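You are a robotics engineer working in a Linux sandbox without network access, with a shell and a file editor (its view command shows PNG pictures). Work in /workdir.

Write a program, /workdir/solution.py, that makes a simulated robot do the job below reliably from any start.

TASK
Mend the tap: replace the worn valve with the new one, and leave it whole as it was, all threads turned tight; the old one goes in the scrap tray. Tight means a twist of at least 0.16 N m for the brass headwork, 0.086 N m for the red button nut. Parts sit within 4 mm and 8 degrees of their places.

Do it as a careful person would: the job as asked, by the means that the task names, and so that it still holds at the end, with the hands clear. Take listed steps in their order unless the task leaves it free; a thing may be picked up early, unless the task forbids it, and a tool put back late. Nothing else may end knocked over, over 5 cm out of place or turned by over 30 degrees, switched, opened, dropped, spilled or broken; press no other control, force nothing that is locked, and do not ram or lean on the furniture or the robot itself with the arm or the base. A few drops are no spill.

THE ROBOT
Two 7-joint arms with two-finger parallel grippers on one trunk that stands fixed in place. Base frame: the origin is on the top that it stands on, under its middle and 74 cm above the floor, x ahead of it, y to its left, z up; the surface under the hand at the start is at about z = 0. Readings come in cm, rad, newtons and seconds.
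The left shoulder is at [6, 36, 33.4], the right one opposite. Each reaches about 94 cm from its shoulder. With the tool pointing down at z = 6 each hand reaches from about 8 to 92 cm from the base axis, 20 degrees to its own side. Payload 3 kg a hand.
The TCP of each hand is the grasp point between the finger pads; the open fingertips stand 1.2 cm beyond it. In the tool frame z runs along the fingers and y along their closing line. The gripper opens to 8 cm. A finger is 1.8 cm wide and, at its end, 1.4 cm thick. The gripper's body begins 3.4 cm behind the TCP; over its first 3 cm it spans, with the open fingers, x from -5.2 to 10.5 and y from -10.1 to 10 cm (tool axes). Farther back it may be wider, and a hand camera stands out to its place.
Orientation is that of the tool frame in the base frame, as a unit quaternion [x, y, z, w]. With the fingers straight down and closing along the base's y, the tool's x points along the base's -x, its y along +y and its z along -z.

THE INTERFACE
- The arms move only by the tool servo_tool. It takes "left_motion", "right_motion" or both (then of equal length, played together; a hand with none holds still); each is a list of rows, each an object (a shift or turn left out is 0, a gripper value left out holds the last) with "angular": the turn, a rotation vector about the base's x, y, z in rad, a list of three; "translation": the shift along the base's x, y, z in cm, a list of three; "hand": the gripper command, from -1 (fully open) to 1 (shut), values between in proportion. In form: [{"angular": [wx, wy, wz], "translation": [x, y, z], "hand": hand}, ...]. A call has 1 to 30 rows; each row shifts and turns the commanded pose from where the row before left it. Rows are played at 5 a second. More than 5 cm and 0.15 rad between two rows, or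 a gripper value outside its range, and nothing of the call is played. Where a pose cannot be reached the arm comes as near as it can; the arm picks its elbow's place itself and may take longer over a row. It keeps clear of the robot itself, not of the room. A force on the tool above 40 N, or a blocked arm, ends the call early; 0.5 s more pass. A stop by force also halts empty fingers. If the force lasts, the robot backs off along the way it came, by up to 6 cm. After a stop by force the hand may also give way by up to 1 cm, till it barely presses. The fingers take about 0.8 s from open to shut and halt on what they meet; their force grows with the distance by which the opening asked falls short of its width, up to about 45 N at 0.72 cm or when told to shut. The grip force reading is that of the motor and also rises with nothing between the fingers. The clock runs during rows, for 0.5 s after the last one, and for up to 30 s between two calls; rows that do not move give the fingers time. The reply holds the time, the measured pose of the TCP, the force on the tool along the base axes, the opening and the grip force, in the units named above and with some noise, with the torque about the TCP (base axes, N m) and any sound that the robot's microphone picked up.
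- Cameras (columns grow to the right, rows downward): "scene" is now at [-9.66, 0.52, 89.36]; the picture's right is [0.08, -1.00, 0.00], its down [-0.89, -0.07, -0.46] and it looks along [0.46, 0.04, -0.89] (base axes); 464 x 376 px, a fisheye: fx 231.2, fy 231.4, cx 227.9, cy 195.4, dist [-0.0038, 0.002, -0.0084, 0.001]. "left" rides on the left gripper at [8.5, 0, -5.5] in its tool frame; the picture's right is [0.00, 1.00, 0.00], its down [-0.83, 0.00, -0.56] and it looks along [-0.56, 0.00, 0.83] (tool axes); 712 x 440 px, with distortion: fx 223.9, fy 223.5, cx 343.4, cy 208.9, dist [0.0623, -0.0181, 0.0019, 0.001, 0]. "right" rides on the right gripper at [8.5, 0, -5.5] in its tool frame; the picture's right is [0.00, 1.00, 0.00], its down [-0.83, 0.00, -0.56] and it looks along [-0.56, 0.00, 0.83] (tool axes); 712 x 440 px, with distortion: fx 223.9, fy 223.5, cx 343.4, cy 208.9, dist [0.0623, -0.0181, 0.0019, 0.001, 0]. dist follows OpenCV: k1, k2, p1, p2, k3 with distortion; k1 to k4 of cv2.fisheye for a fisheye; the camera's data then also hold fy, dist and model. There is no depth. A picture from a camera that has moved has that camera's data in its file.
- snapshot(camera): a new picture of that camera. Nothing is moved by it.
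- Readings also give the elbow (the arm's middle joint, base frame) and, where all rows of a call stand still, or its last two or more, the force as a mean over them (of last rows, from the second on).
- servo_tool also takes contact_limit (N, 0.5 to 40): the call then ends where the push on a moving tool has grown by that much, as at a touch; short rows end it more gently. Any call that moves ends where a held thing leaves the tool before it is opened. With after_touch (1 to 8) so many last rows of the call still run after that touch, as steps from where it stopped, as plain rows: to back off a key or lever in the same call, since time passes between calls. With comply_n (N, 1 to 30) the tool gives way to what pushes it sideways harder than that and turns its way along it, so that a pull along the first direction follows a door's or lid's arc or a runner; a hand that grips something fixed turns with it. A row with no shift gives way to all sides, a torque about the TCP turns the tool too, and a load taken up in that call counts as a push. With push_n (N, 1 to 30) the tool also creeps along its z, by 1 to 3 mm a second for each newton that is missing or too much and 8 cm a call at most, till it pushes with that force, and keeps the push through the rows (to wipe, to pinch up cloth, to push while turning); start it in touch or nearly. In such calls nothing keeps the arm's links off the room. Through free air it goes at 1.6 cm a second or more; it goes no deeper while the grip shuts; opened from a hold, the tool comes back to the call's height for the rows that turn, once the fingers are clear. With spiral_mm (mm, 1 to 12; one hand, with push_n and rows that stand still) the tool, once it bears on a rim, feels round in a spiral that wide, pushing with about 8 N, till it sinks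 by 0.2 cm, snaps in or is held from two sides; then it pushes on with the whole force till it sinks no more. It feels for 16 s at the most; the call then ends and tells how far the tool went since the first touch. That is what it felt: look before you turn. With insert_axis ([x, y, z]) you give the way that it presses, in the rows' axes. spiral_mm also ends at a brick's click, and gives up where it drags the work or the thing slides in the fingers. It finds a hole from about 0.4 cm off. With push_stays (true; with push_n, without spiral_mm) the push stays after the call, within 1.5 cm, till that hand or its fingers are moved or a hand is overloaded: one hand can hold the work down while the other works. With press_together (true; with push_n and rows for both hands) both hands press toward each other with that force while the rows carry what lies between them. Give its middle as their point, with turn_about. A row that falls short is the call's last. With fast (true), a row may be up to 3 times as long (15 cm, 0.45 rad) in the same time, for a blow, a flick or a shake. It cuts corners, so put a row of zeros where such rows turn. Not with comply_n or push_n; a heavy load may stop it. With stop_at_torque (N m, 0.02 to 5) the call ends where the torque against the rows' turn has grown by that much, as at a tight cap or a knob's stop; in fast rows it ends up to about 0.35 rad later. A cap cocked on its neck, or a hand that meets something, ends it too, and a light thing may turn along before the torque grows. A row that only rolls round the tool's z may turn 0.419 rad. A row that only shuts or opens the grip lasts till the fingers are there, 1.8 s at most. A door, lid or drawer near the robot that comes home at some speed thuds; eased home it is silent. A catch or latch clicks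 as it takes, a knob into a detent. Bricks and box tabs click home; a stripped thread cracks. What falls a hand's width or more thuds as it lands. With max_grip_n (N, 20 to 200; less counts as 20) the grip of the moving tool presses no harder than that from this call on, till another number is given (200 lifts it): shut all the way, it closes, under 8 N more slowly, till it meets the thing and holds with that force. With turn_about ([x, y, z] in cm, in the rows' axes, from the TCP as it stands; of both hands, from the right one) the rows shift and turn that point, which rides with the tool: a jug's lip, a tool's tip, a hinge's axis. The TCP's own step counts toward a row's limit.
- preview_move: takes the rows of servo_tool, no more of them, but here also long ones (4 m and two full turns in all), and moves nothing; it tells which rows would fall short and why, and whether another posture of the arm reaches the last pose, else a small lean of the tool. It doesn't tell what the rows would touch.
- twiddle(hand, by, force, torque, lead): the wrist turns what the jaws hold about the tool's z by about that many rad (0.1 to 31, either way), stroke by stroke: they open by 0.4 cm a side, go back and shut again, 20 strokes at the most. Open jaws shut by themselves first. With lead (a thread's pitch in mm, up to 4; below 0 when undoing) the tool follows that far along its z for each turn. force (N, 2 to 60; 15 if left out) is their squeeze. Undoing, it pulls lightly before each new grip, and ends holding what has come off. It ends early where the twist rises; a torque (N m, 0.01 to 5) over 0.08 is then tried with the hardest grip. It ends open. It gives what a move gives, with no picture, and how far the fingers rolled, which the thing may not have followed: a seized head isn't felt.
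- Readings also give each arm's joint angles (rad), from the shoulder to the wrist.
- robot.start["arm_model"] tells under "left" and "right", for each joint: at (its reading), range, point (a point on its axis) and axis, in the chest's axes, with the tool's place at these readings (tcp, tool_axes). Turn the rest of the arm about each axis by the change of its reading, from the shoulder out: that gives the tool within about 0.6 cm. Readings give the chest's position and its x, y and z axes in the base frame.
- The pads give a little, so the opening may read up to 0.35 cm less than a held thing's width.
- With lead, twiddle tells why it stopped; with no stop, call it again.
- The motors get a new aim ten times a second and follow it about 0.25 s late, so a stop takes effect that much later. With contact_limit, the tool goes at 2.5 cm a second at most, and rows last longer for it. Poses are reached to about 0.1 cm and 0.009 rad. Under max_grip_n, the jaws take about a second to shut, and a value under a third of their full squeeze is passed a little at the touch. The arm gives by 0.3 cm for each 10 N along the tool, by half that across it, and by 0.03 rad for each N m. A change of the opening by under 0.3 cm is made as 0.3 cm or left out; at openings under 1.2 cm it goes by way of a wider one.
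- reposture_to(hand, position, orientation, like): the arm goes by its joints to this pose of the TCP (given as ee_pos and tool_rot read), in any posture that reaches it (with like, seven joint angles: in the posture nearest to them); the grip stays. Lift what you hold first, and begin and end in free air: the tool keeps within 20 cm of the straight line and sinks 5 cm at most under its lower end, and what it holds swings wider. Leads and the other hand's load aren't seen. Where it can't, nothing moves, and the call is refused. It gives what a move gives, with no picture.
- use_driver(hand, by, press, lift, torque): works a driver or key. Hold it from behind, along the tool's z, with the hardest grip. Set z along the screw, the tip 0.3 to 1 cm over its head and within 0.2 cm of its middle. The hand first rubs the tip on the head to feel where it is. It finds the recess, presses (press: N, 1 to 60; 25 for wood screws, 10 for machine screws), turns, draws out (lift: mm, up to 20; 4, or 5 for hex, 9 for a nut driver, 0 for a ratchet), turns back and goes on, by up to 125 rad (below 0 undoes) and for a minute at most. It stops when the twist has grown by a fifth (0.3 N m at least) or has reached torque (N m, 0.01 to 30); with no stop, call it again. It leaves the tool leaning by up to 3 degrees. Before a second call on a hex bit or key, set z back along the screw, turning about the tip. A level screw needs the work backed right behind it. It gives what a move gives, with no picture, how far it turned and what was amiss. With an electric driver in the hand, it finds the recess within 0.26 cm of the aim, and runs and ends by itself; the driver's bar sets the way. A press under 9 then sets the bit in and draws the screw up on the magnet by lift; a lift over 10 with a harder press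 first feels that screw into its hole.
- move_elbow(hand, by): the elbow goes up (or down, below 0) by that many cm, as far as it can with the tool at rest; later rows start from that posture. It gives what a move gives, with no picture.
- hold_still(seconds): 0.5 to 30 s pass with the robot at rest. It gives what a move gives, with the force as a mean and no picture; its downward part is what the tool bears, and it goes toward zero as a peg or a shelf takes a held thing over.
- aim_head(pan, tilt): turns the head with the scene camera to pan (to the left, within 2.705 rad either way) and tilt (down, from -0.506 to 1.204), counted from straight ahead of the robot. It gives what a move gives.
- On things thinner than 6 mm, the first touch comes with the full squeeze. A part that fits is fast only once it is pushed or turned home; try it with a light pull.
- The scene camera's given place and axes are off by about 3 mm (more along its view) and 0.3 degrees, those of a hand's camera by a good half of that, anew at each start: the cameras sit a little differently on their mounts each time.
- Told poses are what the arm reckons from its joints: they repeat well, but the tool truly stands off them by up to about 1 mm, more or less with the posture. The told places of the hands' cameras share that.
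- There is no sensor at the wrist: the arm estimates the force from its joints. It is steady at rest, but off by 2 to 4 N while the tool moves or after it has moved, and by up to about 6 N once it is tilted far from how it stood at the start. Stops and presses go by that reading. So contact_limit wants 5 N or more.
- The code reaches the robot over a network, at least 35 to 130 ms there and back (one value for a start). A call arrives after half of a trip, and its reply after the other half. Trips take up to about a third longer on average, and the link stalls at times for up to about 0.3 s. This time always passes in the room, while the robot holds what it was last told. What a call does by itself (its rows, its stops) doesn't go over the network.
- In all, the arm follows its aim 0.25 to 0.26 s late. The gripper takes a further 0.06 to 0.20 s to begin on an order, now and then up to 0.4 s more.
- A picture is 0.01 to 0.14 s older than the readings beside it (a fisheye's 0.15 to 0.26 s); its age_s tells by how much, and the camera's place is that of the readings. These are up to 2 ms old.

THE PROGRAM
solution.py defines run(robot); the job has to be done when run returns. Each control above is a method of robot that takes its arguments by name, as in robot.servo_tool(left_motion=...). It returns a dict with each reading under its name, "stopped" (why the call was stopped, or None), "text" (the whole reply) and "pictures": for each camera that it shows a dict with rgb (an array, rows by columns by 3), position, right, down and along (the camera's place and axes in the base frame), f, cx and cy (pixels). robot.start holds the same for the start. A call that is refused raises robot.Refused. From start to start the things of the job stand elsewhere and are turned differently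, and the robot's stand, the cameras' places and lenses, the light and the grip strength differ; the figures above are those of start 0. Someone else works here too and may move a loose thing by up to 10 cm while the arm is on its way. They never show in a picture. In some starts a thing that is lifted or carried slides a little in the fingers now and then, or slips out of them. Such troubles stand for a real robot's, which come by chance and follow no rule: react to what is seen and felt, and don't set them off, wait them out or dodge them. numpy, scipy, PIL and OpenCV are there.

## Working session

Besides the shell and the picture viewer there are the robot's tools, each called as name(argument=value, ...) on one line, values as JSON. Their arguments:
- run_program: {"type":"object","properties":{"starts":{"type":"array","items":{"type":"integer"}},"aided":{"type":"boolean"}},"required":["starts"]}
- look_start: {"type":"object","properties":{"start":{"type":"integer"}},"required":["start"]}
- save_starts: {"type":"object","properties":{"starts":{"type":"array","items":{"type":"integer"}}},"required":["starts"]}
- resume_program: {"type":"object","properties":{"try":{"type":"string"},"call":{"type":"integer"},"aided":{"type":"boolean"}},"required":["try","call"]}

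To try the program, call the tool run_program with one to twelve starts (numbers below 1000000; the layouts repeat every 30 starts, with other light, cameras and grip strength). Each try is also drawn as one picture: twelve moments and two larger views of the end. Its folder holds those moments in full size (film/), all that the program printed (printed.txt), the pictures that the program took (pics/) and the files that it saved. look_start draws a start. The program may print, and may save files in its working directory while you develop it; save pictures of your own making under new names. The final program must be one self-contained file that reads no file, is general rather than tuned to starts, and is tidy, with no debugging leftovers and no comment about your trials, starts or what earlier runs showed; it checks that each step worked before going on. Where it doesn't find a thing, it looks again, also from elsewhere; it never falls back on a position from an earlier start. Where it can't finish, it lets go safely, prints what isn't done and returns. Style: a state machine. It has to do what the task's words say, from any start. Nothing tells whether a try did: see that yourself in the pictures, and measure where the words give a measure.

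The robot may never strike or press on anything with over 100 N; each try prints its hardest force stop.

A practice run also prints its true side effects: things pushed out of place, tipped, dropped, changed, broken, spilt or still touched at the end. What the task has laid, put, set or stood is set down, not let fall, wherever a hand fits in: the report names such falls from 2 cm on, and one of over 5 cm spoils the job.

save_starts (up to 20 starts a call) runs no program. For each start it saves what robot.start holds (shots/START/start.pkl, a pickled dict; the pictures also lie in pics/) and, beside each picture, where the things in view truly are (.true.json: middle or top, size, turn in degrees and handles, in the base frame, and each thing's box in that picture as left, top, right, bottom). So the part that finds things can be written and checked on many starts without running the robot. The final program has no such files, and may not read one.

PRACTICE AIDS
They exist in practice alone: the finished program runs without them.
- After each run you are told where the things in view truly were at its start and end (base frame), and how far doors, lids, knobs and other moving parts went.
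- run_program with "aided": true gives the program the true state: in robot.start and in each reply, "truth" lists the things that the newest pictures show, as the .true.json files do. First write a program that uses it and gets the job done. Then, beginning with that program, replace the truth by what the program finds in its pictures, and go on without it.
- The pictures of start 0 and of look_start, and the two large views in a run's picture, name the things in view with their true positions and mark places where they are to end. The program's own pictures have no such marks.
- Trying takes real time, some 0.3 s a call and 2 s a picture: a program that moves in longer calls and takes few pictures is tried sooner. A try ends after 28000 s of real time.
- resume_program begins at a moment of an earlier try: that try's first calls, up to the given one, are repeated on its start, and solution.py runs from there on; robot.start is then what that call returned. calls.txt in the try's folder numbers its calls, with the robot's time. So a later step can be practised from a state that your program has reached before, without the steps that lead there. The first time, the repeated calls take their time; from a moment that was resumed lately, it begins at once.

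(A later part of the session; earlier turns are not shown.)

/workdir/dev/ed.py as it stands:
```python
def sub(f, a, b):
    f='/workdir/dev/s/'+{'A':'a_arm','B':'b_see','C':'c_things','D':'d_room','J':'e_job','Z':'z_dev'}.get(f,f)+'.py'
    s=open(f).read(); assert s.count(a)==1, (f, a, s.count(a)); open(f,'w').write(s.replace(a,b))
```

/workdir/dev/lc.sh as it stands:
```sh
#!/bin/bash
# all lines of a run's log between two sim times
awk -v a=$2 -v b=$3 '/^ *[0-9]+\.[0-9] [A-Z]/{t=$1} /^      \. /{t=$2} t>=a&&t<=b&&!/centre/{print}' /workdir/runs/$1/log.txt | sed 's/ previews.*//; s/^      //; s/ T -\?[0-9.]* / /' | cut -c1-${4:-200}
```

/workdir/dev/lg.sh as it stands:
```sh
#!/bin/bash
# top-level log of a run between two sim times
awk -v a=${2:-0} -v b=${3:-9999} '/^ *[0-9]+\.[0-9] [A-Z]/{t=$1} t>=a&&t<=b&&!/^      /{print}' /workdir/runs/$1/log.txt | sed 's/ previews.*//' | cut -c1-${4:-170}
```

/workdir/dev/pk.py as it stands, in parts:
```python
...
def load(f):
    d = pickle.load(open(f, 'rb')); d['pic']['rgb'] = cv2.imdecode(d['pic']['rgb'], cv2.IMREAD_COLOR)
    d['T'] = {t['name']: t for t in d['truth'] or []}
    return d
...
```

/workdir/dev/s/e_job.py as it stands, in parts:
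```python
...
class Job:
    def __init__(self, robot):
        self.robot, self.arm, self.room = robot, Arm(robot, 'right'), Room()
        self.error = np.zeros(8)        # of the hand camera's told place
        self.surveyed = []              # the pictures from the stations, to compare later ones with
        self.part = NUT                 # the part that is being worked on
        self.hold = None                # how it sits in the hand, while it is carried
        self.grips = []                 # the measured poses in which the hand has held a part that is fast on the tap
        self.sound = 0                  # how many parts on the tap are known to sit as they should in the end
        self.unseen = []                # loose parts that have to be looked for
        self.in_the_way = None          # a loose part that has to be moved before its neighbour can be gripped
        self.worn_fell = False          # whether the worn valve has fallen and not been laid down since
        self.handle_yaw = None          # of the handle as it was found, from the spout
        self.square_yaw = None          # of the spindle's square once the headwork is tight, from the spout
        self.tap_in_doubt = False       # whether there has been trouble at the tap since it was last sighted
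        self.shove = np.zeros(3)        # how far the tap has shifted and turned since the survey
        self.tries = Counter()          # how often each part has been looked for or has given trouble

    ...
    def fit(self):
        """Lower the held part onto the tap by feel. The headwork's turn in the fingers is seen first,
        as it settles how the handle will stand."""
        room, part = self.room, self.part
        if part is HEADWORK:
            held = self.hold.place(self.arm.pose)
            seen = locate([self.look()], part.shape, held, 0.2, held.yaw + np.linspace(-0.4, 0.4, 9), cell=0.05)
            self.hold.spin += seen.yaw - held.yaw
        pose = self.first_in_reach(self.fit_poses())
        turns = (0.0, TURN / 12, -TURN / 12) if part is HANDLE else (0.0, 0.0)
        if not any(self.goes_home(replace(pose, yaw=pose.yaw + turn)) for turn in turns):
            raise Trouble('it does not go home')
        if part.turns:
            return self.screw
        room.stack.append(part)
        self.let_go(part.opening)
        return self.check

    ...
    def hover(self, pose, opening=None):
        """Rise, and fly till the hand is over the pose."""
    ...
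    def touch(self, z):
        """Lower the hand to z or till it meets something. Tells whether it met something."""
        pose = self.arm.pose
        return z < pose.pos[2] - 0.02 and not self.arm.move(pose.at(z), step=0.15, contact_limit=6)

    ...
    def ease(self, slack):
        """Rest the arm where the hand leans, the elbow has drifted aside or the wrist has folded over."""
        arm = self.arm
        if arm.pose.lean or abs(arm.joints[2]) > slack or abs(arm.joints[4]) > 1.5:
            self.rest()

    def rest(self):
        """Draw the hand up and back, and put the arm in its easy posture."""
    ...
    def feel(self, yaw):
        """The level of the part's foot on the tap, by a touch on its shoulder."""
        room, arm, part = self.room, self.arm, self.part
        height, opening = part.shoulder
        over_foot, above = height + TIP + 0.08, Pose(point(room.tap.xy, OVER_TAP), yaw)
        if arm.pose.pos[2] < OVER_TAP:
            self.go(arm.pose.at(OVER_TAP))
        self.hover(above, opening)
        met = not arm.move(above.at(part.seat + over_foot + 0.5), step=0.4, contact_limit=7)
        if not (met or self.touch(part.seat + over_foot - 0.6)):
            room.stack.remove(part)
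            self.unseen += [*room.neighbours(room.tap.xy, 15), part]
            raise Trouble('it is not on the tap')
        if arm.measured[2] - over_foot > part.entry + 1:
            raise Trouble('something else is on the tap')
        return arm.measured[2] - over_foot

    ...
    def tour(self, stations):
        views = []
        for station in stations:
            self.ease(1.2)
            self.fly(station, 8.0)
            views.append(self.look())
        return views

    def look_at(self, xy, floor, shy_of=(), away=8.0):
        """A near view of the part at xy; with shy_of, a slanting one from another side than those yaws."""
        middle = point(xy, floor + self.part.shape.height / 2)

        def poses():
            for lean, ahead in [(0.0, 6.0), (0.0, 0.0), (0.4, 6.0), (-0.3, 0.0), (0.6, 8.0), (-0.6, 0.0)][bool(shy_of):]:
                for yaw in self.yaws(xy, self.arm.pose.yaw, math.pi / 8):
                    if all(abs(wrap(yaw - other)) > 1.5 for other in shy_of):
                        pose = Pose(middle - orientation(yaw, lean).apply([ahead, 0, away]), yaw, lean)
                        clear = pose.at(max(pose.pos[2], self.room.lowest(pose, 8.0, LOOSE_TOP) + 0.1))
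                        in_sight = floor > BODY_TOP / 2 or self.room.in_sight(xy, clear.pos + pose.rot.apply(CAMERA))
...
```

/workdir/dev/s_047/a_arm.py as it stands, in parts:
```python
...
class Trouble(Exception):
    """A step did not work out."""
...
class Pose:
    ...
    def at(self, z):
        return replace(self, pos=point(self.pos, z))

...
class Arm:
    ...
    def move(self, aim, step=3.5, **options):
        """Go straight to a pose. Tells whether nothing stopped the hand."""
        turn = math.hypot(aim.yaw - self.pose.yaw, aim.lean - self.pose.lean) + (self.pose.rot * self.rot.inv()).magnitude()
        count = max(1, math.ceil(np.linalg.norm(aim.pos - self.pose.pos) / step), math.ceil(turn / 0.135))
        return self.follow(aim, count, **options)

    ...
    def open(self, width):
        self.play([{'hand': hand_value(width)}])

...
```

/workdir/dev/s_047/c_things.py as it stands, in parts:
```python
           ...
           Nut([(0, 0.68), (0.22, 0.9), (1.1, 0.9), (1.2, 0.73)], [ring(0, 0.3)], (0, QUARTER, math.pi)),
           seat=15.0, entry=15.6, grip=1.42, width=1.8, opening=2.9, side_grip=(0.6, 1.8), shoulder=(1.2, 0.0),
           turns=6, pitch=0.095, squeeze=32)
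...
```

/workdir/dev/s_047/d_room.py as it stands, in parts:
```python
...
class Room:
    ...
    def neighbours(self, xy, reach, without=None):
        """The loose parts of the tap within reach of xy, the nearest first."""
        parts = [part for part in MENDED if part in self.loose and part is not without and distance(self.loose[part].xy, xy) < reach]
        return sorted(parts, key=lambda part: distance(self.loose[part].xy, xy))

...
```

```bash
cd /workdir; dev/lc.sh 047_start136 758 838 130
```

```text
.  758.2 servo 3   [23.59, -11.65, 2.89] F [0.8, 1.0, 0.2] w 1.8 q [0.8, 0.2, -0.0, 2.9, -0.9, -0.0, -0.5] 
 758.2 FIT red button nut
   first_in_reach [18.69, 7.65, 16.99] yaw 3.74 lean 0.00
.  760.3 servo 5   [23.53, -11.7, 17.95] F [-0.9, 2.6, -0.2] w 1.8 q [0.5, -0.6, 0.6, 3.0, 0.5, 0.7, -1.6] 
.  763.3 servo 12   [18.64, 7.72, 17.93] F [1.0, 0.6, 0.8] w 1.8 q [0.6, -0.0, 0.6, 2.5, 0.0, 0.6, -2.5] 
.  764.1 servo 1   [18.69, 7.69, 17.45] F [0.8, 0.6, 1.8] w 1.8 q [0.6, -0.0, 0.6, 2.5, 0.0, 0.6, -2.5] 
.  766.1 servo 7  {'contact_limit': 6} [18.73, 7.71, 16.88] F [0.7, -0.3, 2.4] w 1.82 q [0.6, 0.0, 0.6, 2.5, -0.0, 0.6, -2.4] stop
   contact [18.7, 7.6, 16.1] yaw 43.0 tilt 0 wanted 15 axis [18.69, 7.65]
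 766.1 SCREW red button nut
.  769.7 servo 11  {'push_n': 4} [18.71, 7.65, 16.8] F [-0.6, -2.6, 2.6] w 1.77 q [0.7, 0.0, 0.6, 2.5, -0.0, 0.6, 1.8] 
.  771.0 servo 1 [1.0] {'max_grip_n': 32} [18.71, 7.65, 16.8] F [-0.6, -3.0, 2.8] w 1.77 q [0.7, 0.0, 0.6, 2.5, -0.0, 0.6, 1.8] 
.  771.8 servo 1   [18.71, 7.65, 16.8] F [-0.6, -3.0, 2.8] w 1.77 q [0.7, 0.0, 0.6, 2.5, -0.0, 0.6, 1.8] 
.  773.3 servo 7  {'contact_limit': 8} [18.71, 7.65, 16.8] F [0.2, -0.2, 0.7] w 1.77 q [0.7, 0.0, 0.6, 2.5, -0.0, 0.6, 1.8] stoppe
.  774.3 servo 1 [0.275]  [18.76, 7.75, 16.79] F [0.4, 0.7, 0.7] w 2.88 q [0.7, 0.0, 0.6, 2.5, -0.0, 0.6, 1.8] 
.  777.5 servo 13   [18.71, 7.77, 16.78] F [0.0, 2.0, 0.2] w 2.88 q [0.6, 0.0, 0.7, 2.5, -0.0, 0.6, -3.3] 
.  778.8 servo 1 [1.0] {'max_grip_n': 32} [18.72, 7.76, 16.77] F [-0.3, 1.3, 0.8] w 1.77 q [0.6, 0.0, 0.7, 2.5, -0.0, 0.6, -3.2] 
.  782.0 servo 13   [18.61, 7.71, 16.74] F [-4.3, -2.4, 1.4] w 1.77 q [0.7, 0.0, 0.6, 2.5, -0.0, 0.6, 1.8] 
.  783.4 servo 1 [0.275]  [18.61, 7.71, 16.74] F [-0.7, -1.2, 0.9] w 2.88 q [0.7, 0.0, 0.6, 2.5, -0.0, 0.6, 1.8] 
.  786.8 servo 13   [18.73, 7.74, 16.73] F [-1.0, 1.9, -0.2] w 2.88 q [0.6, 0.0, 0.7, 2.5, -0.0, 0.6, -3.2] 
.  788.2 servo 1 [1.0] {'max_grip_n': 32} [18.71, 7.74, 16.73] F [-1.1, 1.9, 0.5] w 1.77 q [0.6, 0.0, 0.7, 2.5, -0.0, 0.6, -3.2] 
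.  791.3 servo 13   [18.62, 7.7, 16.65] F [-1.5, -1.8, 1.2] w 1.77 q [0.7, 0.0, 0.6, 2.5, -0.0, 0.6, 1.8] 
.  792.8 servo 1 [0.275]  [18.62, 7.7, 16.65] F [2.2, 0.4, 0.5] w 2.88 q [0.7, 0.0, 0.6, 2.5, -0.0, 0.6, 1.8] 
.  795.9 servo 13   [18.71, 7.72, 16.57] F [-0.4, -1.0, -0.5] w 2.88 q [0.6, 0.0, 0.7, 2.5, -0.0, 0.6, -3.2] 
.  797.5 servo 1 [1.0] {'max_grip_n': 32} [18.7, 7.73, 16.62] F [-0.6, -0.7, 0.2] w 1.77 q [0.6, 0.0, 0.7, 2.5, -0.0, 0.6, -3.2] 
.  800.7 servo 13   [18.6, 7.7, 16.59] F [-0.9, -2.4, 2.2] w 1.77 q [0.7, 0.0, 0.6, 2.5, -0.0, 0.6, 1.8] 
.  802.1 servo 1 [0.275]  [18.59, 7.7, 16.58] F [2.7, 0.3, 1.0] w 2.88 q [0.7, 0.0, 0.6, 2.5, -0.0, 0.6, 1.8] 
.  805.3 servo 13   [18.69, 7.73, 16.53] F [1.3, 1.6, 0.2] w 2.88 q [0.6, 0.0, 0.7, 2.5, -0.0, 0.6, -3.2] 
.  806.7 servo 1 [1.0] {'max_grip_n': 32} [18.69, 7.74, 16.59] F [1.0, 1.5, 0.6] w 1.77 q [0.6, 0.0, 0.7, 2.5, -0.0, 0.6, -3.2] 
.  809.9 servo 13   [18.63, 7.7, 16.52] F [-3.1, -2.2, 1.2] w 1.77 q [0.7, 0.0, 0.6, 2.5, -0.0, 0.6, 1.8] 
.  811.6 servo 1 [0.275]  [18.63, 7.7, 16.52] F [-0.1, 0.8, 0.4] w 2.88 q [0.7, 0.0, 0.6, 2.5, -0.0, 0.6, 1.8] 
.  814.8 servo 13   [18.68, 7.75, 16.46] F [0.6, 0.9, 2.0] w 2.88 q [0.6, 0.0, 0.7, 2.5, -0.0, 0.6, -3.2] 
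.  817.0 servo 1 [1.0] {'max_grip_n': 32} [18.71, 7.74, 16.46] F [0.3, 2.4, 2.1] w 1.77 q [0.6, 0.0, 0.7, 2.5, -0.0, 0.6, -3.2] 
.  820.1 servo 13   [18.61, 7.68, 16.38] F [-3.6, -2.4, 2.7] w 1.77 q [0.7, 0.0, 0.6, 2.5, -0.0, 0.6, 1.8] 
.  821.9 servo 1 [0.275]  [18.69, 7.69, 16.38] F [0.2, 0.4, 1.7] w 2.88 q [0.7, 0.0, 0.6, 2.5, -0.0, 0.6, 1.8] 
.  825.0 servo 13   [18.69, 7.68, 16.43] F [0.4, 0.1, 1.5] w 2.88 q [0.6, 0.0, 0.7, 2.5, -0.0, 0.6, -3.2] 
.  826.4 servo 1 [1.0] {'max_grip_n': 32} [18.7, 7.68, 16.43] F [0.3, 0.2, 1.7] w 1.77 q [0.6, 0.0, 0.7, 2.5, -0.0, 0.6, -3.2] 
.  829.6 servo 13   [18.64, 7.66, 16.37] F [0.1, 1.0, 1.0] w 1.77 q [0.7, 0.0, 0.6, 2.5, -0.0, 0.6, 1.8] 
.  830.6 servo 1 [0.275]  [18.64, 7.65, 16.36] F [-0.5, 1.1, 0.9] w 2.88 q [0.7, 0.0, 0.6, 2.5, -0.0, 0.6, 1.8] 
.  833.8 servo 13   [18.7, 7.68, 16.36] F [0.2, 0.1, 0.8] w 2.88 q [0.5, 0.0, 0.7, 2.5, -0.0, 0.6, -3.2] 
.  835.2 servo 1 [1.0] {'max_grip_n': 32} [18.7, 7.68, 16.34] F [-0.5, -0.2, 1.2] w 1.77 q [0.5, 0.0, 0.7, 2.5, -0.0, 0.6, -3.2] 
.  837.2 servo 7   [18.7, 7.61, 16.32] F [-1.5, -3.2, 3.7] w 1.77 q [0.6, 0.0, 0.7, 2.5, -0.0, 0.6, -0.4] 
```

```bash
cd /workdir; cat > /tmp/hy2.py <<'E'
import pickle,glob,sys,re
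for r in sorted(glob.glob('/workdir/runs/04[0-9]_start*')):
    fs=sorted(glob.glob(r+'/*.pk'))
    if not fs: continue
    out=[]
    first=None
    for f in fs:
        d=pickle.load(open(f,'rb'))
        if not d['truth']: break
        K=d['known']
        if first is None: first=K['cross handle']['yaw']-K['tap']['yaw']; out.append('start %d'%first)
        if 'take_handle' in f and len(out)==1: out.append('take %d'%(K['cross handle']['yaw']-K['tap']['yaw']))
    else:
        w=lambda a:(a+45)%90-45
        out.append('end handle %d head %d'%(w(K['cross handle']['yaw']-K['tap']['yaw']),w(K['brass headwork']['yaw']-K['tap']['yaw'])))
        print(r.split('/')[-1],*out)
E
python3 /tmp/hy2.py
```

```text
Traceback (most recent call last):
  File "/tmp/hy2.py", line 11, in <module>
    if first is None: first=K['cross handle']['yaw']-K['tap']['yaw']; out.append('start %d'%first)
                                                     ~^^^^^^^
KeyError: 'tap'
```

```bash
cd /workdir; python3 - <<'E'
import pickle,glob
d=pickle.load(open(sorted(glob.glob('/workdir/runs/047_start136/*.pk'))[-1],'rb'))
for k,v in d['known'].items(): print(k,{a:b for a,b in v.items() if a in('centre','yaw','size','tilt')})
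E
```

```text
pillar tap {'centre': [17.2, 7.2, 4.8], 'size': [14.0, 16.0, 9.5], 'yaw': -74.0, 'tilt': 0}
bell cover {'centre': [18.7, 7.7, 11.0], 'size': [4.0, 4.2, 3.0], 'yaw': -106.0, 'tilt': 0}
cross handle {'centre': [18.7, 7.7, 14.4], 'size': [5.8, 5.8, 1.3], 'yaw': -68.0, 'tilt': 0}
scrap {'size': [11.4, 12.4], 'yaw': -100.0}
tap leaflet {'centre': [42.5, 43.6, 13.3], 'size': [42.0, 19.3, 26.5], 'yaw': -90.0, 'tilt': 0}
orange t-shirt {'centre': [54.3, 3.9, 3.6]}
white washing tub {'centre': [54.0, 3.0, 4.5], 'size': [30.0, 23.0, 9.0], 'yaw': -90.0, 'tilt': 0}
spares board {'centre': [22.3, 26.9, 0.5], 'size': [10.0, 10.0, 0.9], 'yaw': -88.0, 'tilt': 0}
scrap tray {'centre': [23.1, -24.5, 1.3], 'size': [12.0, 13.0, 2.5], 'yaw': -100.0, 'tilt': 0}
new valve {'centre': [18.7, 7.7, 9.8], 'size': [2.1, 2.1, 3.3], 'yaw': -88.0, 'tilt': 0}
red button nut {'centre': [18.7, 7.7, 15.6], 'size': [1.9, 1.9, 1.2], 'yaw': 65.0, 'tilt': 0}
black spindle collar {'centre': [18.7, 7.6, 13.1], 'size': [2.0, 2.1, 1.2], 'yaw': -78.0, 'tilt': 0}
brass headwork {'centre': [18.7, 7.7, 12.3], 'size': [2.6, 3.0, 6.7], 'yaw': -77.0, 'tilt': 0}
worn valve {'centre': [25.4, -23.1, 2.1], 'size': [2.1, 2.1, 3.3], 'yaw': -74.0, 'tilt': 0}
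```

```bash
cd /workdir; sed -i "s/K\['tap'\]/K['pillar tap']/g" /tmp/hy2.py; python3 /tmp/hy2.py
```

```text
040_start64 start 0 take 1 end handle 1 head 1
040_start71 start 0 take 0 end handle -36 head -16
040_start73 start 0 take 0 end handle -2 head -2
040_start74 start 0 take 0 end handle 3 head 0
041_start102 start 0 take 0 end handle -8 head 0
041_start39 start 0 end handle 0 head 0
041_start71 start 0 take 0 end handle -30 head -11
041_start74 start 0 take 0 end handle -3 head -3
043_start120 start 0 take 0 end handle 13 head 13
043_start128 start 0 take 1 end handle 4 head 4
046_start120 start 0 take 0 end handle 0 head -1
046_start53 start 0 take 0 end handle -3 head -4
047_start130 start 0 take 0 end handle -1 head -4
047_start131 start 0 take 0 end handle 1 head 0
047_start132 start 0 take 0 end handle 0 head -1
047_start133 start 0 take 0 end handle -8 head -8
047_start134 start 0 take 0 end handle -2 head -2
047_start135 start 0 take 0 end handle 0 head 1
047_start136 start 0 take 0 end handle 6 head -3
047_start137 start 0 take 0 end handle -3 head -3
047_start138 start 0 take 0 end handle -1 head -2
047_start139 start 0 take 0 end handle 33 head -6
```

```bash
cd /workdir; dev/lg.sh 047_start139 | grep -n -m12 -B6 -A3 "TROUBLE" | head -60
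```

```text
34-   examine [31.7, -20.8] -> [31.72, -20.83, 2.05] yaw 6 tilt 0 score 0.81 | true [31.7, -20.8, 2.1] yaw -48.0 tilt 0
35- 357.2 FIND new valve
36-   first_in_reach [21.3, 30.28, 10.55] yaw 3.40 lean 0.00
37-   examine [27.1, 31.8] -> [26.98, 31.96, 2.55] yaw 8 tilt 0 score 0.77 | true [27.0, 32.0, 2.6] yaw -90.0 tilt 0
38- 363.2 PICK new valve
39-   first_in_reach [26.98, 31.96, 3.8] yaw 3.34 lean 0.00
40:   TROUBLE in pick : it is not between the fingers
41- 371.8 RECOVER new valve
42- 382.0 FIND new valve
43-   first_in_reach [25.81, 26.08, 10.55] yaw 4.52 lean 0.00
--
63-   first_in_reach [23.89, 9.24, 16.25] yaw 1.15 lean 0.00
64-   see_on_tap [21.44, 3.75, 12.25] yaw 36 tilt 0 score 0.53 | true [21.5, 3.8, 12.3] yaw 36.0 tilt 0
65-   feel foot-seat -0.06
66-   first_in_reach [23.89, 9.24, 16.25] yaw 1.15 lean 0.00
67-   see_on_tap [21.44, 3.76, 12.25] yaw 35 tilt 0 score 0.51 | true [21.5, 3.8, 12.3] yaw 36.0 tilt 0
68- 559.2 CHECK brass headwork
69:   TROUBLE in feel : it is not on the tap
70:   TROUBLE in check : it is not on the tap
71- 567.7 RECOVER brass headwork
72- 576.9 RESIGHT brass headwork
73- 585.1 FIND brass headwork
--
96-   first_in_reach [14.53, -3.15, 13.65] yaw 2.41 lean 0.00
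97-   examine [19.0, -7.2] -> None | true [21.5, 3.8, 12.3] yaw 36.0 tilt 0
98-   first_in_reach [23.01, 10.45, 13.65] yaw 2.41 lean 0.00
99-   examine [27.5, 6.4] -> None | true [21.5, 3.8, 12.3] yaw 36.0 tilt 0
100-   first_in_reach [18.53, 0.05, 13.65] yaw 2.41 lean 0.00
101-   examine [23.0, -4.0] -> None | true [21.1, 2.8, 12.3] yaw 33.0 tilt 1
102:   TROUBLE in find : it is nowhere to be seen
103- 707.7 RECOVER brass headwork
104- 715.2 RESIGHT brass headwork
105- 732.2 FIND brass headwork
--
152-   first_in_reach [27.66, -6.5, 11.35] yaw 2.95 lean 0.00
153-   first_in_reach [33.92, -7.44, 11.35] yaw 1.38 lean 0.00
154-   first_in_reach [33.92, -7.44, 11.35] yaw -0.19 lean 0.00
155-   examine [33.6, -7.6] -> None | true [22.1, -5.3, 12.3] yaw 3.0 tilt 0 (old)
156- 907.6 FETCH brass headwork
157-   first_in_reach [21.72, -4.4, 3.91] yaw 1.57 lean 0.50
158:   TROUBLE in fetch : stopped in row 2 (right hand): the force on the tool passed its limit at 61 N (the readings are from after the stop); the commanded pose is now the 
159- 919.1 RECOVER brass headwork
160- 926.1 RESIGHT brass headwork
161- 936.3 FIND brass headwork
162:   TROUBLE in first_in_reach : the hand cannot get there
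163-   examine [21.7, -4.1] -> None | true [22.1, -5.3, 12.3] yaw 3.0 tilt 0 (old)
164-   first_in_reach [33.03, -8.11, 13.65] yaw 0.60 lean 0.00
165-   examine [28.1, -11.5] -> None | true [22.1, -5.3, 12.3] yaw 3.0 tilt 0
--
174-   first_in_reach [31.59, 21.97, 11.35] yaw 0.60 lean 0.00
175-   first_in_reach [25.95, 18.24, 11.35] yaw 2.17 lean 0.00
176-   first_in_reach [25.95, 18.24, 11.35] yaw 3.74 lean 0.00
177-   examine [26.6, 18.6] -> None | true [22.1, -5.3, 12.3] yaw 3.0 tilt 0 (old)
178-   first_in_reach [27.62, -6.55, 11.35] yaw 2.96 lean 0.00
179-   first_in_reach [33.91, -7.45, 11.35] yaw 1.39 lean 0.00
180:   TROUBLE in examine : stopped in row 4 (right hand): the force on the tool passed its limit at 58 N (the readings are from after the stop); the commanded pose is now th
181:   TROUBLE in find : stopped in row 4 (right hand): the force on the tool passed its limit at 58 N (the readings are from after the stop); the commanded pose is now the m
182-1000.3 GIVE_UP brass headwork
183-1003.5 FINISH brass headwork
184:   TROUBLE in finish : stopped in row 3 (right hand): the force on the tool passed its limit at 47 N (the readings are from after the stop); the commanded pose is now the
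```

```bash
cd /workdir; dev/lg.sh 047_start133 | grep -n -m12 -B5 -A3 "TROUBLE" | head -60
```

```text
1-   0.0 SURVEY red button nut
2-  10.8 AIM red button nut
3-  26.0 TAKE red button nut
4:   TROUBLE in feel : the hand cannot get there
5:   TROUBLE in take : the hand cannot get there
6-  34.9 RECOVER red button nut
7-  40.0 RESIGHT red button nut
8-  47.9 TAKE red button nut
--
58- 446.9 SCREW brass headwork
59- 490.8 TIGHTEN_HEADWORK brass headwork
60-   feel foot-seat -0.02
61-   first_in_reach [23.2, 24.11, 16.25] yaw 1.25 lean 0.00
62-   see_on_tap [21.28, 18.41, 12.25] yaw 27 tilt 0 score 0.59 | true [21.2, 18.4, 12.3] yaw 28.0 tilt 0
63:   TROUBLE in feel : the hand cannot get there
64:   TROUBLE in tighten_headwork : the hand cannot get there
65- 519.6 RECOVER brass headwork
66- 526.2 RESIGHT brass headwork
67- 534.7 TAKE brass headwork
--
81- 650.6 SCREW brass headwork
82- 694.0 TIGHTEN_HEADWORK brass headwork
83-   feel foot-seat -0.02
84-   first_in_reach [23.19, 24.11, 16.25] yaw 1.25 lean 0.00
85-   see_on_tap [21.29, 18.39, 12.25] yaw 112 tilt 0 score 0.58 | true [21.2, 18.4, 12.3] yaw 113.0 tilt 0
86:   TROUBLE in feel : the hand cannot get there
87:   TROUBLE in tighten_headwork : the hand cannot get there
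88- 724.7 RECOVER brass headwork
89- 732.1 RESIGHT brass headwork
90- 740.7 TAKE brass headwork
```

```bash
cd /workdir; dev/lc.sh 047_start133 505 527 170; echo; dev/lc.sh 047_start133 24 40 170; echo; dev/lc.sh 047_start139 545 570 170
```

```text
.  506.1 servo 5  {'contact_limit': 6} [21.33, 18.51, 12.36] F [-0.5, -1.1, 1.2] w 2.2 q [0.6, 0.5, 0.7, 2.1, -0.5, 0.7, -1.2] stopped in row 4 (right hand): the force on
.  507.1 servo 1 [1.0] {'max_grip_n': 200} [21.31, 18.43, 12.39] F [-0.5, -2.7, 1.4] w 1.71 q [0.6, 0.5, 0.7, 2.1, -0.5, 0.7, -1.2] 
.  510.9 servo 16   [21.3, 18.46, 12.44] F [-1.7, 0.4, 5.1] w 1.71 q [0.9, 0.4, 0.4, 2.2, -0.3, 0.6, 0.2] 
.  511.7 servo 1   [21.29, 18.46, 12.44] F [-1.8, 0.6, 5.3] w 1.71 q [0.9, 0.4, 0.4, 2.2, -0.3, 0.6, 0.2] 
.  512.7 servo 1 [0.125]  [21.32, 18.44, 12.41] F [0.0, 0.4, 3.0] w 3.5 q [0.9, 0.4, 0.4, 2.2, -0.3, 0.6, 0.2] 
.  513.9 servo 3   [21.34, 18.41, 17.18] F [0.3, -0.3, 0.4] w 3.5 q [0.8, 0.3, 0.5, 2.2, -0.2, 0.7, 0.2] 
   first_in_reach [23.2, 24.11, 16.25] yaw 1.25 lean 0.00
.  514.8 servo 1   [21.32, 18.4, 17.62] F [0.1, -0.5, 0.5] w 3.5 q [0.8, 0.3, 0.5, 2.2, -0.2, 0.7, 0.2] 
.  516.3 servo 2 [-1.0]  [23.22, 24.13, 17.61] F [-2.0, -2.2, 0.9] w 8.0 q [0.9, 0.5, 0.4, 1.9, -0.3, 0.8, 0.2] 
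.  517.1 servo 1   [23.23, 24.15, 16.24] F [-1.9, -1.2, 1.0] w 8.0 q [0.9, 0.5, 0.4, 1.9, -0.3, 0.8, 0.2] 
find_part 1 [21.28, 18.41, 12.25] yaw 27 tilt 0 score 0.59
   see_on_tap [21.28, 18.41, 12.25] yaw 27 tilt 0 score 0.59 | true [21.2, 18.4, 12.3] yaw 28.0 tilt 0
.  518.3 servo 1   [23.2, 24.12, 18.56] F [-1.8, -0.6, 0.2] w 8.0 q [0.9, 0.4, 0.4, 1.9, -0.2, 0.8, 0.2] 
.  519.6 servo 12 [0.44999999999999996]  [23.2, 24.12, 18.51] F [-2.2, -1.0, -0.2] w 2.23 q [0.9, 0.4, 0.4, 1.9, -0.2, 0.8, 0.2] 
   TROUBLE in feel : the hand cannot get there
   TROUBLE in tighten_headwork : the hand cannot get there
 519.6 RECOVER brass headwork
.  520.5 servo 1   [23.2, 24.12, 18.51] F [-2.4, -1.1, -0.2] w 2.23 q [0.9, 0.4, 0.4, 1.9, -0.2, 0.8, 0.2] 
.  521.5 servo 1 [0.125]  [23.2, 24.12, 18.51] F [-2.3, -0.9, -0.4] w 3.53 q [0.9, 0.4, 0.4, 1.9, -0.2, 0.8, 0.2] 
.  522.4 move_ 0  {'hand': 'right', 'by': 30} [23.2, 24.12, 18.51] F [-2.3, -1.0, -0.1] w 3.53 q [0.9, 0.4, 0.4, 1.9, -0.2, 0.8, 0.2] 
.  525.2 servo 11   [35.96, -10.13, 28.01] F [-2.8, -0.8, 1.8] w 3.53 q [0.5, -0.4, 0.2, 2.6, 0.1, 0.9, -0.6] 
.  526.2 repos 0  {'hand': 'right', 'position': [36.0, -10.0, 28.0], 'orientation': [-0.5890648666872418, 0.808085752154276, 0.0, 0.0], 'like': [0.714090698612158, -0.2, 
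 526.2 RESIGHT brass headwork

.   24.1 servo 4   [21.33, 18.53, 19.45] F [-0.9, 0.0, -0.2] w 8.0 q [0.8, 0.3, 0.5, 2.1, -0.2, 0.8, -1.7] 
.   25.1 servo 2   [18.61, 18.55, 20.32] F [0.2, 0.6, -0.5] w 8.0 q [0.8, 0.2, 0.5, 2.2, -0.2, 0.8, -1.7] 
.   26.0 servo 1   [21.26, 18.54, 19.49] F [-2.0, 0.3, 0.3] w 8.0 q [0.8, 0.3, 0.5, 2.1, -0.2, 0.8, -1.7] 
locate BOARD [26.93, 36.93, 0.9] yaw 89 tilt 0 score 0.62
locate BOARD [27.1, 36.86, 0.9] yaw 89 tilt 0 score 0.61
locate TUB [58.89, 12.9, 9.0] yaw 0 tilt 0 score 0.48
locate TUB [58.79, 12.89, 9.0] yaw 0 tilt 0 score 0.49
locate LEAFLET [39.47, 51.86, 0.0] yaw 4 tilt 0 score 0.50
locate LEAFLET [39.47, 51.86, 0.0] yaw 4 tilt 0 score 0.50
locate TRAY [27.69, -14.61, 2.5] yaw 70 tilt 0 score 0.45
  26.0 TAKE red button nut
.   34.9 servo 10   [21.23, 18.53, 19.47] F [-0.9, -0.8, 2.1] w 8.0 q [1.0, 0.2, 0.3, 2.1, -0.1, 0.8, 0.3] 
   TROUBLE in feel : the hand cannot get there
   TROUBLE in take : the hand cannot get there
  34.9 RECOVER red button nut
.   35.7 servo 1   [21.24, 18.54, 19.49] F [-1.0, -0.8, 2.2] w 8.0 q [1.0, 0.2, 0.3, 2.1, -0.1, 0.8, 0.3] 
.   36.5 servo 1 [-1.0]  [21.24, 18.54, 19.48] F [-0.9, -0.8, 2.1] w 8.0 q [1.0, 0.2, 0.3, 2.1, -0.1, 0.8, 0.3] 
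.   39.1 servo 10   [36.03, -10.03, 27.98] F [0.3, -0.6, 0.0] w 8.0 q [0.8, -0.4, -0.1, 2.6, -0.0, 0.9, -0.3] 
.   40.0 repos 0  {'hand': 'right', 'position': [36.0, -10.0, 28.0], 'orientation': [-0.4840278634046525, 0.875052585532965, 0.0, 0.0], 'like': [0.714090698612158, -0.2, 
  40.0 RESIGHT red button nut

.  545.2 servo 1   [21.38, 3.81, 12.69] F [-0.5, -1.6, -1.4] w 3.5 q [2.7, -1.4, -1.6, 2.5, -1.5, 1.4, -0.7] 
.  546.2 servo 1 [0.44999999999999996]  [21.38, 3.81, 12.68] F [-0.4, -1.6, -1.4] w 2.21 q [2.7, -1.4, -1.6, 2.5, -1.5, 1.4, -0.7] 
.  547.8 servo 5  {'contact_limit': 6} [21.37, 3.85, 12.33] F [-1.0, -1.3, -0.6] w 2.21 q [2.7, -1.4, -1.6, 2.5, -1.5, 1.4, -0.6] stopped in row 5 (right hand): the force
.  548.8 servo 1 [1.0] {'max_grip_n': 200} [21.35, 3.8, 12.33] F [-3.2, -0.2, -0.8] w 1.76 q [2.7, -1.4, -1.6, 2.5, -1.5, 1.4, -0.7] 
.  552.6 servo 16   [21.42, 3.78, 12.45] F [-0.5, -1.2, 3.0] w 1.75 q [2.7, -1.3, -1.6, 2.5, -1.4, 1.3, 0.9] 
.  553.4 servo 1   [21.42, 3.78, 12.45] F [-0.4, -1.2, 3.1] w 1.75 q [2.7, -1.3, -1.6, 2.5, -1.4, 1.3, 0.9] 
.  554.6 servo 1 [0.125]  [21.44, 3.8, 12.35] F [-1.2, -0.4, 0.2] w 3.55 q [2.7, -1.3, -1.6, 2.5, -1.5, 1.3, 0.9] 
.  555.8 servo 3   [21.4, 3.77, 17.21] F [-0.5, -0.8, -1.0] w 3.55 q [2.7, -1.3, -1.5, 2.5, -1.3, 1.4, 0.9] 
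   first_in_reach [23.89, 9.24, 16.25] yaw 1.15 lean 0.00
.  556.8 servo 1   [21.43, 3.78, 17.58] F [-0.9, -0.5, -0.7] w 3.55 q [2.7, -1.3, -1.5, 2.5, -1.3, 1.4, 0.9] 
.  558.4 servo 2 [-1.0]  [23.85, 9.22, 17.56] F [-1.5, -2.1, -1.5] w 7.94 q [2.9, -1.2, -1.6, 2.3, -1.3, 1.3, 0.9] 
.  559.2 servo 1   [23.93, 9.22, 16.94] F [-0.9, -1.3, -0.6] w 7.94 q [2.9, -1.2, -1.6, 2.3, -1.3, 1.3, 0.9] 
find_part 1 [21.44, 3.76, 12.25] yaw 35 tilt 0 score 0.51
   see_on_tap [21.44, 3.76, 12.25] yaw 35 tilt 0 score 0.51 | true [21.5, 3.8, 12.3] yaw 36.0 tilt 0
 559.2 CHECK brass headwork
.  560.3 servo 1   [23.94, 9.18, 19.17] F [-0.4, -0.8, -1.8] w 7.94 q [2.8, -1.2, -1.5, 2.3, -1.2, 1.3, 0.8] 
.  561.8 servo 2 [0.44999999999999996]  [21.52, 3.75, 19.21] F [-0.5, 0.9, -1.7] w 2.18 q [2.7, -1.2, -1.4, 2.5, -1.2, 1.3, 0.9] 
.  565.5 servo 15  {'contact_limit': 7} [21.54, 3.76, 13.62] F [-0.1, -0.1, 0.5] w 2.18 q [2.7, -1.2, -1.6, 2.5, -1.4, 1.2, 0.9] 
.  567.7 servo 8  {'contact_limit': 6} [21.49, 3.8, 12.55] F [-0.7, -0.6, 0.3] w 2.18 q [2.7, -1.2, -1.6, 2.5, -1.4, 1.2, 0.9] 
   TROUBLE in feel : it is not on the tap
   TROUBLE in check : it is not on the tap
 567.7 RECOVER brass headwork
.  568.5 servo 1   [21.5, 3.8, 12.55] F [-0.5, -1.2, 0.4] w 2.18 q [2.7, -1.2, -1.6, 2.5, -1.4, 1.2, 0.9] 
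.  569.7 servo 1 [0.125]  [21.5, 3.81, 12.54] F [-0.5, -1.1, 0.3] w 3.49 q [2.7, -1.2, -1.6, 2.5, -1.4, 1.2, 0.9] 
```

```bash
cd /workdir; dev/lc.sh 047_start139 425 540 150 | sed 's/F \[[^]]*\]//; s/stopped in.*/S/' | awk 'NR%2==1 || /^ *[0-9]/' | head -60
```

```text
.  425.1 servo 10 [-1.0]  [37.32, -26.21, 13.46]  w 7.98 q [0.7, -0.2, -0.5, 2.9, -0.3, 0.4, -1.8] 
find_part 1 [41.51, -30.42, 3.35] yaw 60 tilt 0 score 0.57
   examine [41.5, -30.4] -> [41.51, -30.43, 3.35] yaw 60 tilt 0 score 0.57 | true [41.6, -30.4, 3.3] yaw -119.0 tilt 0
 426.0 PICK brass headwork
   first_in_reach [41.51, -30.43, 3.6] yaw 2.36 lean 0.00
.  430.7 servo 1 [0.125]  [41.54, -30.48, 8.99]  w 3.48 q [0.8, 0.0, -0.6, 2.8, 0.1, 0.3, -2.3] 
.  434.1 servo 10  {'contact_limit': 9} [41.54, -30.44, 3.6]  w 3.48 q [0.6, 0.3, -0.3, 2.8, 0.7, 0.1, -2.7] 
.  436.2 servo 1 [0.44999999999999996]  [41.51, -30.44, 3.79]  w 2.18 q [0.6, 0.3, -0.3, 2.8, 0.6, 0.1, -2.7] 
.  439.0 servo 1 [1.0] {'max_grip_n': 22} [41.55, -30.46, 3.45]  w 1.79 q [0.6, 0.3, -0.3, 2.8, 0.7, 0.1, -2.7] 
.  441.5 servo 4   [41.53, -30.42, 3.44]  w 3.49 q [0.9, 0.3, -0.5, 2.7, 1.0, 0.2, -1.4] 
.  443.6 servo 1 [0.44999999999999996]  [41.51, -30.47, 3.6]  w 2.18 q [0.9, 0.3, -0.6, 2.7, 1.0, 0.2, -1.4] 
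.  446.2 servo 1 [1.0] {'max_grip_n': 22} [41.53, -30.44, 3.42]  w 1.8 q [0.9, 0.3, -0.5, 2.7, 1.0, 0.2, -1.4] S
 447.4 FIT brass headwork
   first_in_reach [21.45, 3.76, 12.92] yaw 3.53 lean 0.00
.  454.4 servo 21   [21.44, 3.71, 15.97]  w 1.79 q [2.4, -0.1, -1.3, 2.6, -0.2, 0.6, -2.2] 
.  459.5 servo 20  {'contact_limit': 6} [21.42, 3.75, 13.04]  w 1.76 q [2.4, 0.1, -1.1, 2.6, 0.2, 0.5, -2.5] S
 459.5 SCREW brass headwork
.  464.4 servo 1 [1.0] {'max_grip_n': 200} [21.49, 3.74, 12.94]  w 1.73 q [2.8, 0.6, -1.4, 2.6, 1.0, 0.8, 1.1] 
.  466.8 servo 7  {'contact_limit': 8} [21.49, 3.74, 12.94]  w 1.73 q [2.8, 0.6, -1.4, 2.6, 1.0, 0.8, 1.0] S
.  471.0 servo 13   [21.51, 3.69, 12.97]  w 3.53 q [2.1, 0.1, -0.8, 2.6, 0.1, 0.4, -3.3] 
.  472.9 servo 1 [0.44999999999999996]  [21.44, 3.72, 13.13]  w 2.23 q [2.1, 0.1, -0.8, 2.6, 0.1, 0.5, -3.3] 
.  475.4 servo 1 [1.0] {'max_grip_n': 200} [21.43, 3.72, 12.77]  w 1.72 q [2.1, 0.1, -0.8, 2.6, 0.1, 0.4, -3.3] 
.  479.7 servo 1 [0.125]  [21.48, 3.75, 12.64]  w 3.5 q [2.7, 0.5, -1.4, 2.6, 0.9, 0.7, 1.1] 
.  483.7 servo 1   [21.44, 3.72, 12.79]  w 3.5 q [1.9, 0.1, -0.7, 2.6, 0.1, 0.4, -3.3] 
.  486.0 servo 5  {'contact_limit': 6} [21.43, 3.74, 12.62]  w 2.21 q [1.9, 0.1, -0.7, 2.6, 0.1, 0.4, -3.3] S
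.  490.4 servo 13   [21.49, 3.75, 12.51]  w 1.76 q [2.6, 0.3, -1.3, 2.6, 0.6, 0.5, 1.3] 
.  494.6 servo 13   [21.41, 3.7, 12.51]  w 3.46 q [1.8, 0.1, -0.6, 2.6, 0.1, 0.4, -3.3] 
.  496.9 servo 1 [0.44999999999999996]  [21.38, 3.7, 12.63]  w 2.16 q [1.8, 0.1, -0.6, 2.6, 0.1, 0.4, -3.3] 
.  499.4 servo 1 [1.0] {'max_grip_n': 200} [21.43, 3.73, 12.47]  w 1.75 q [1.8, 0.1, -0.6, 2.6, 0.1, 0.4, -3.3] 
.  503.9 servo 1 [0.125]  [21.47, 3.77, 12.38]  w 3.54 q [2.2, 0.1, -1.0, 2.6, 0.2, 0.4, 0.6] 
 503.9 TIGHTEN_HEADWORK brass headwork
.  504.9 servo 2   [21.39, 3.73, 18.56]  w 3.54 q [2.2, -0.2, -1.0, 2.6, -0.3, 0.6, 1.0] 
.  507.7 servo 1 [0.44999999999999996]  [21.44, 3.7, 18.52]  w 2.24 q [2.6, -0.5, -1.4, 2.6, -0.8, 0.8, -1.0] 
.  513.2 servo 8  {'contact_limit': 6} [21.45, 3.71, 12.32]  w 2.26 q [2.9, -0.5, -1.8, 2.6, -0.9, 0.6, -0.9] S
.  514.0 servo 1   [21.45, 3.7, 12.55]  w 2.24 q [2.8, -0.5, -1.8, 2.6, -0.9, 0.6, -0.9] 
.  515.8 servo 1  {'contact_limit': 9} [21.45, 3.7, 12.55]  w 3.54 q [2.8, -0.5, -1.8, 2.6, -0.9, 0.6, -0.9] 
.  517.6 servo 1 [0.44999999999999996]  [21.46, 3.7, 12.73]  w 2.24 q [2.8, -0.5, -1.8, 2.6, -0.9, 0.6, -1.0] 
.  520.3 servo 1 [1.0] {'max_grip_n': 200} [21.48, 3.73, 12.33]  w 1.73 q [2.9, -0.5, -1.8, 2.6, -0.9, 0.6, -0.9] 
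.  524.9 servo 1   [21.42, 3.77, 12.39]  w 1.75 q [2.9, -0.5, -1.8, 2.6, -0.9, 0.6, 0.6] 
.  527.6 servo 3   [21.49, 3.73, 17.25]  w 3.55 q [2.6, -0.5, -1.5, 2.6, -0.8, 0.8, 0.6] 
.  528.5 servo 1   [21.46, 3.74, 17.6]  w 3.55 q [2.6, -0.5, -1.5, 2.6, -0.7, 0.8, 0.6] 
.  530.9 servo 1   [23.99, 9.17, 16.74]  w 7.96 q [2.9, -1.2, -1.6, 2.3, -1.3, 1.3, 0.9] 
   see_on_tap [21.44, 3.75, 12.25] yaw 36 tilt 0 score 0.53 | true [21.5, 3.8, 12.3] yaw 36.0 tilt 0
.  533.5 servo 4   [23.97, 9.19, 18.99]  w 7.96 q [2.9, -1.3, -1.5, 2.3, -1.3, 1.5, -0.7] 
.  535.9 servo 1   [21.41, 3.79, 18.51]  w 2.21 q [2.7, -1.4, -1.4, 2.5, -1.3, 1.5, -0.7] 
```

```bash
cd /workdir; python3 - <<'E'
exec(open('/workdir/dev/ed.py').read())
sub('J','''        """The level of the part's foot on the tap, by a touch on its shoulder."""
''','''        """The level of the part's foot on the tap, by a touch on its shoulder. A part that is missed here
        is first doubted; it counts as gone only when it is missed again."""
''')
sub('J','''        self.hover(above, opening)
        met = not arm.move(above.at(part.seat + over_foot + 0.5), step=0.4, contact_limit=7)
        if not (met or self.touch(part.seat + over_foot - 0.6)):
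            room.stack.remove(part)
            self.unseen += [*room.neighbours(room.tap.xy, 15), part]
            raise Trouble('it is not on the tap')
        if arm.measured''','''        self.ease(1.2)
        try:
            self.hover(above, opening)
        except OutOfReach:
            self.rest()
            self.hover(above, opening)
        met = not arm.move(above.at(part.seat + over_foot + 0.5), step=0.4, contact_limit=7)
        if not (met or self.touch(part.seat + over_foot - 0.6)):
            if part is self.doubted:
                room.stack.remove(part)
                self.unseen += [*room.neighbours(room.tap.xy, 15), part]
            self.doubted = part if part in room.stack else None
            raise Trouble('it is not to be felt on the tap')
        self.doubted = None
        if arm.measured''')
sub('J','''            room.stack.append(part)
        elif fell:''','''            room.stack.append(part)
            self.doubted = part
        elif fell:''')
sub('J','''        self.in_the_way = None          # a loose''','''        self.doubted = None             # a part that counts as on the tap, but may not be there
        self.in_the_way = None          # a loose''')
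sub('C','seat=15.0, entry=15.6, grip=1.42','seat=15.0, entry=15.6, grip=1.52')
E
dev/mk2.sh z_dev.py
```

```text
1646 /workdir/solution.py
```

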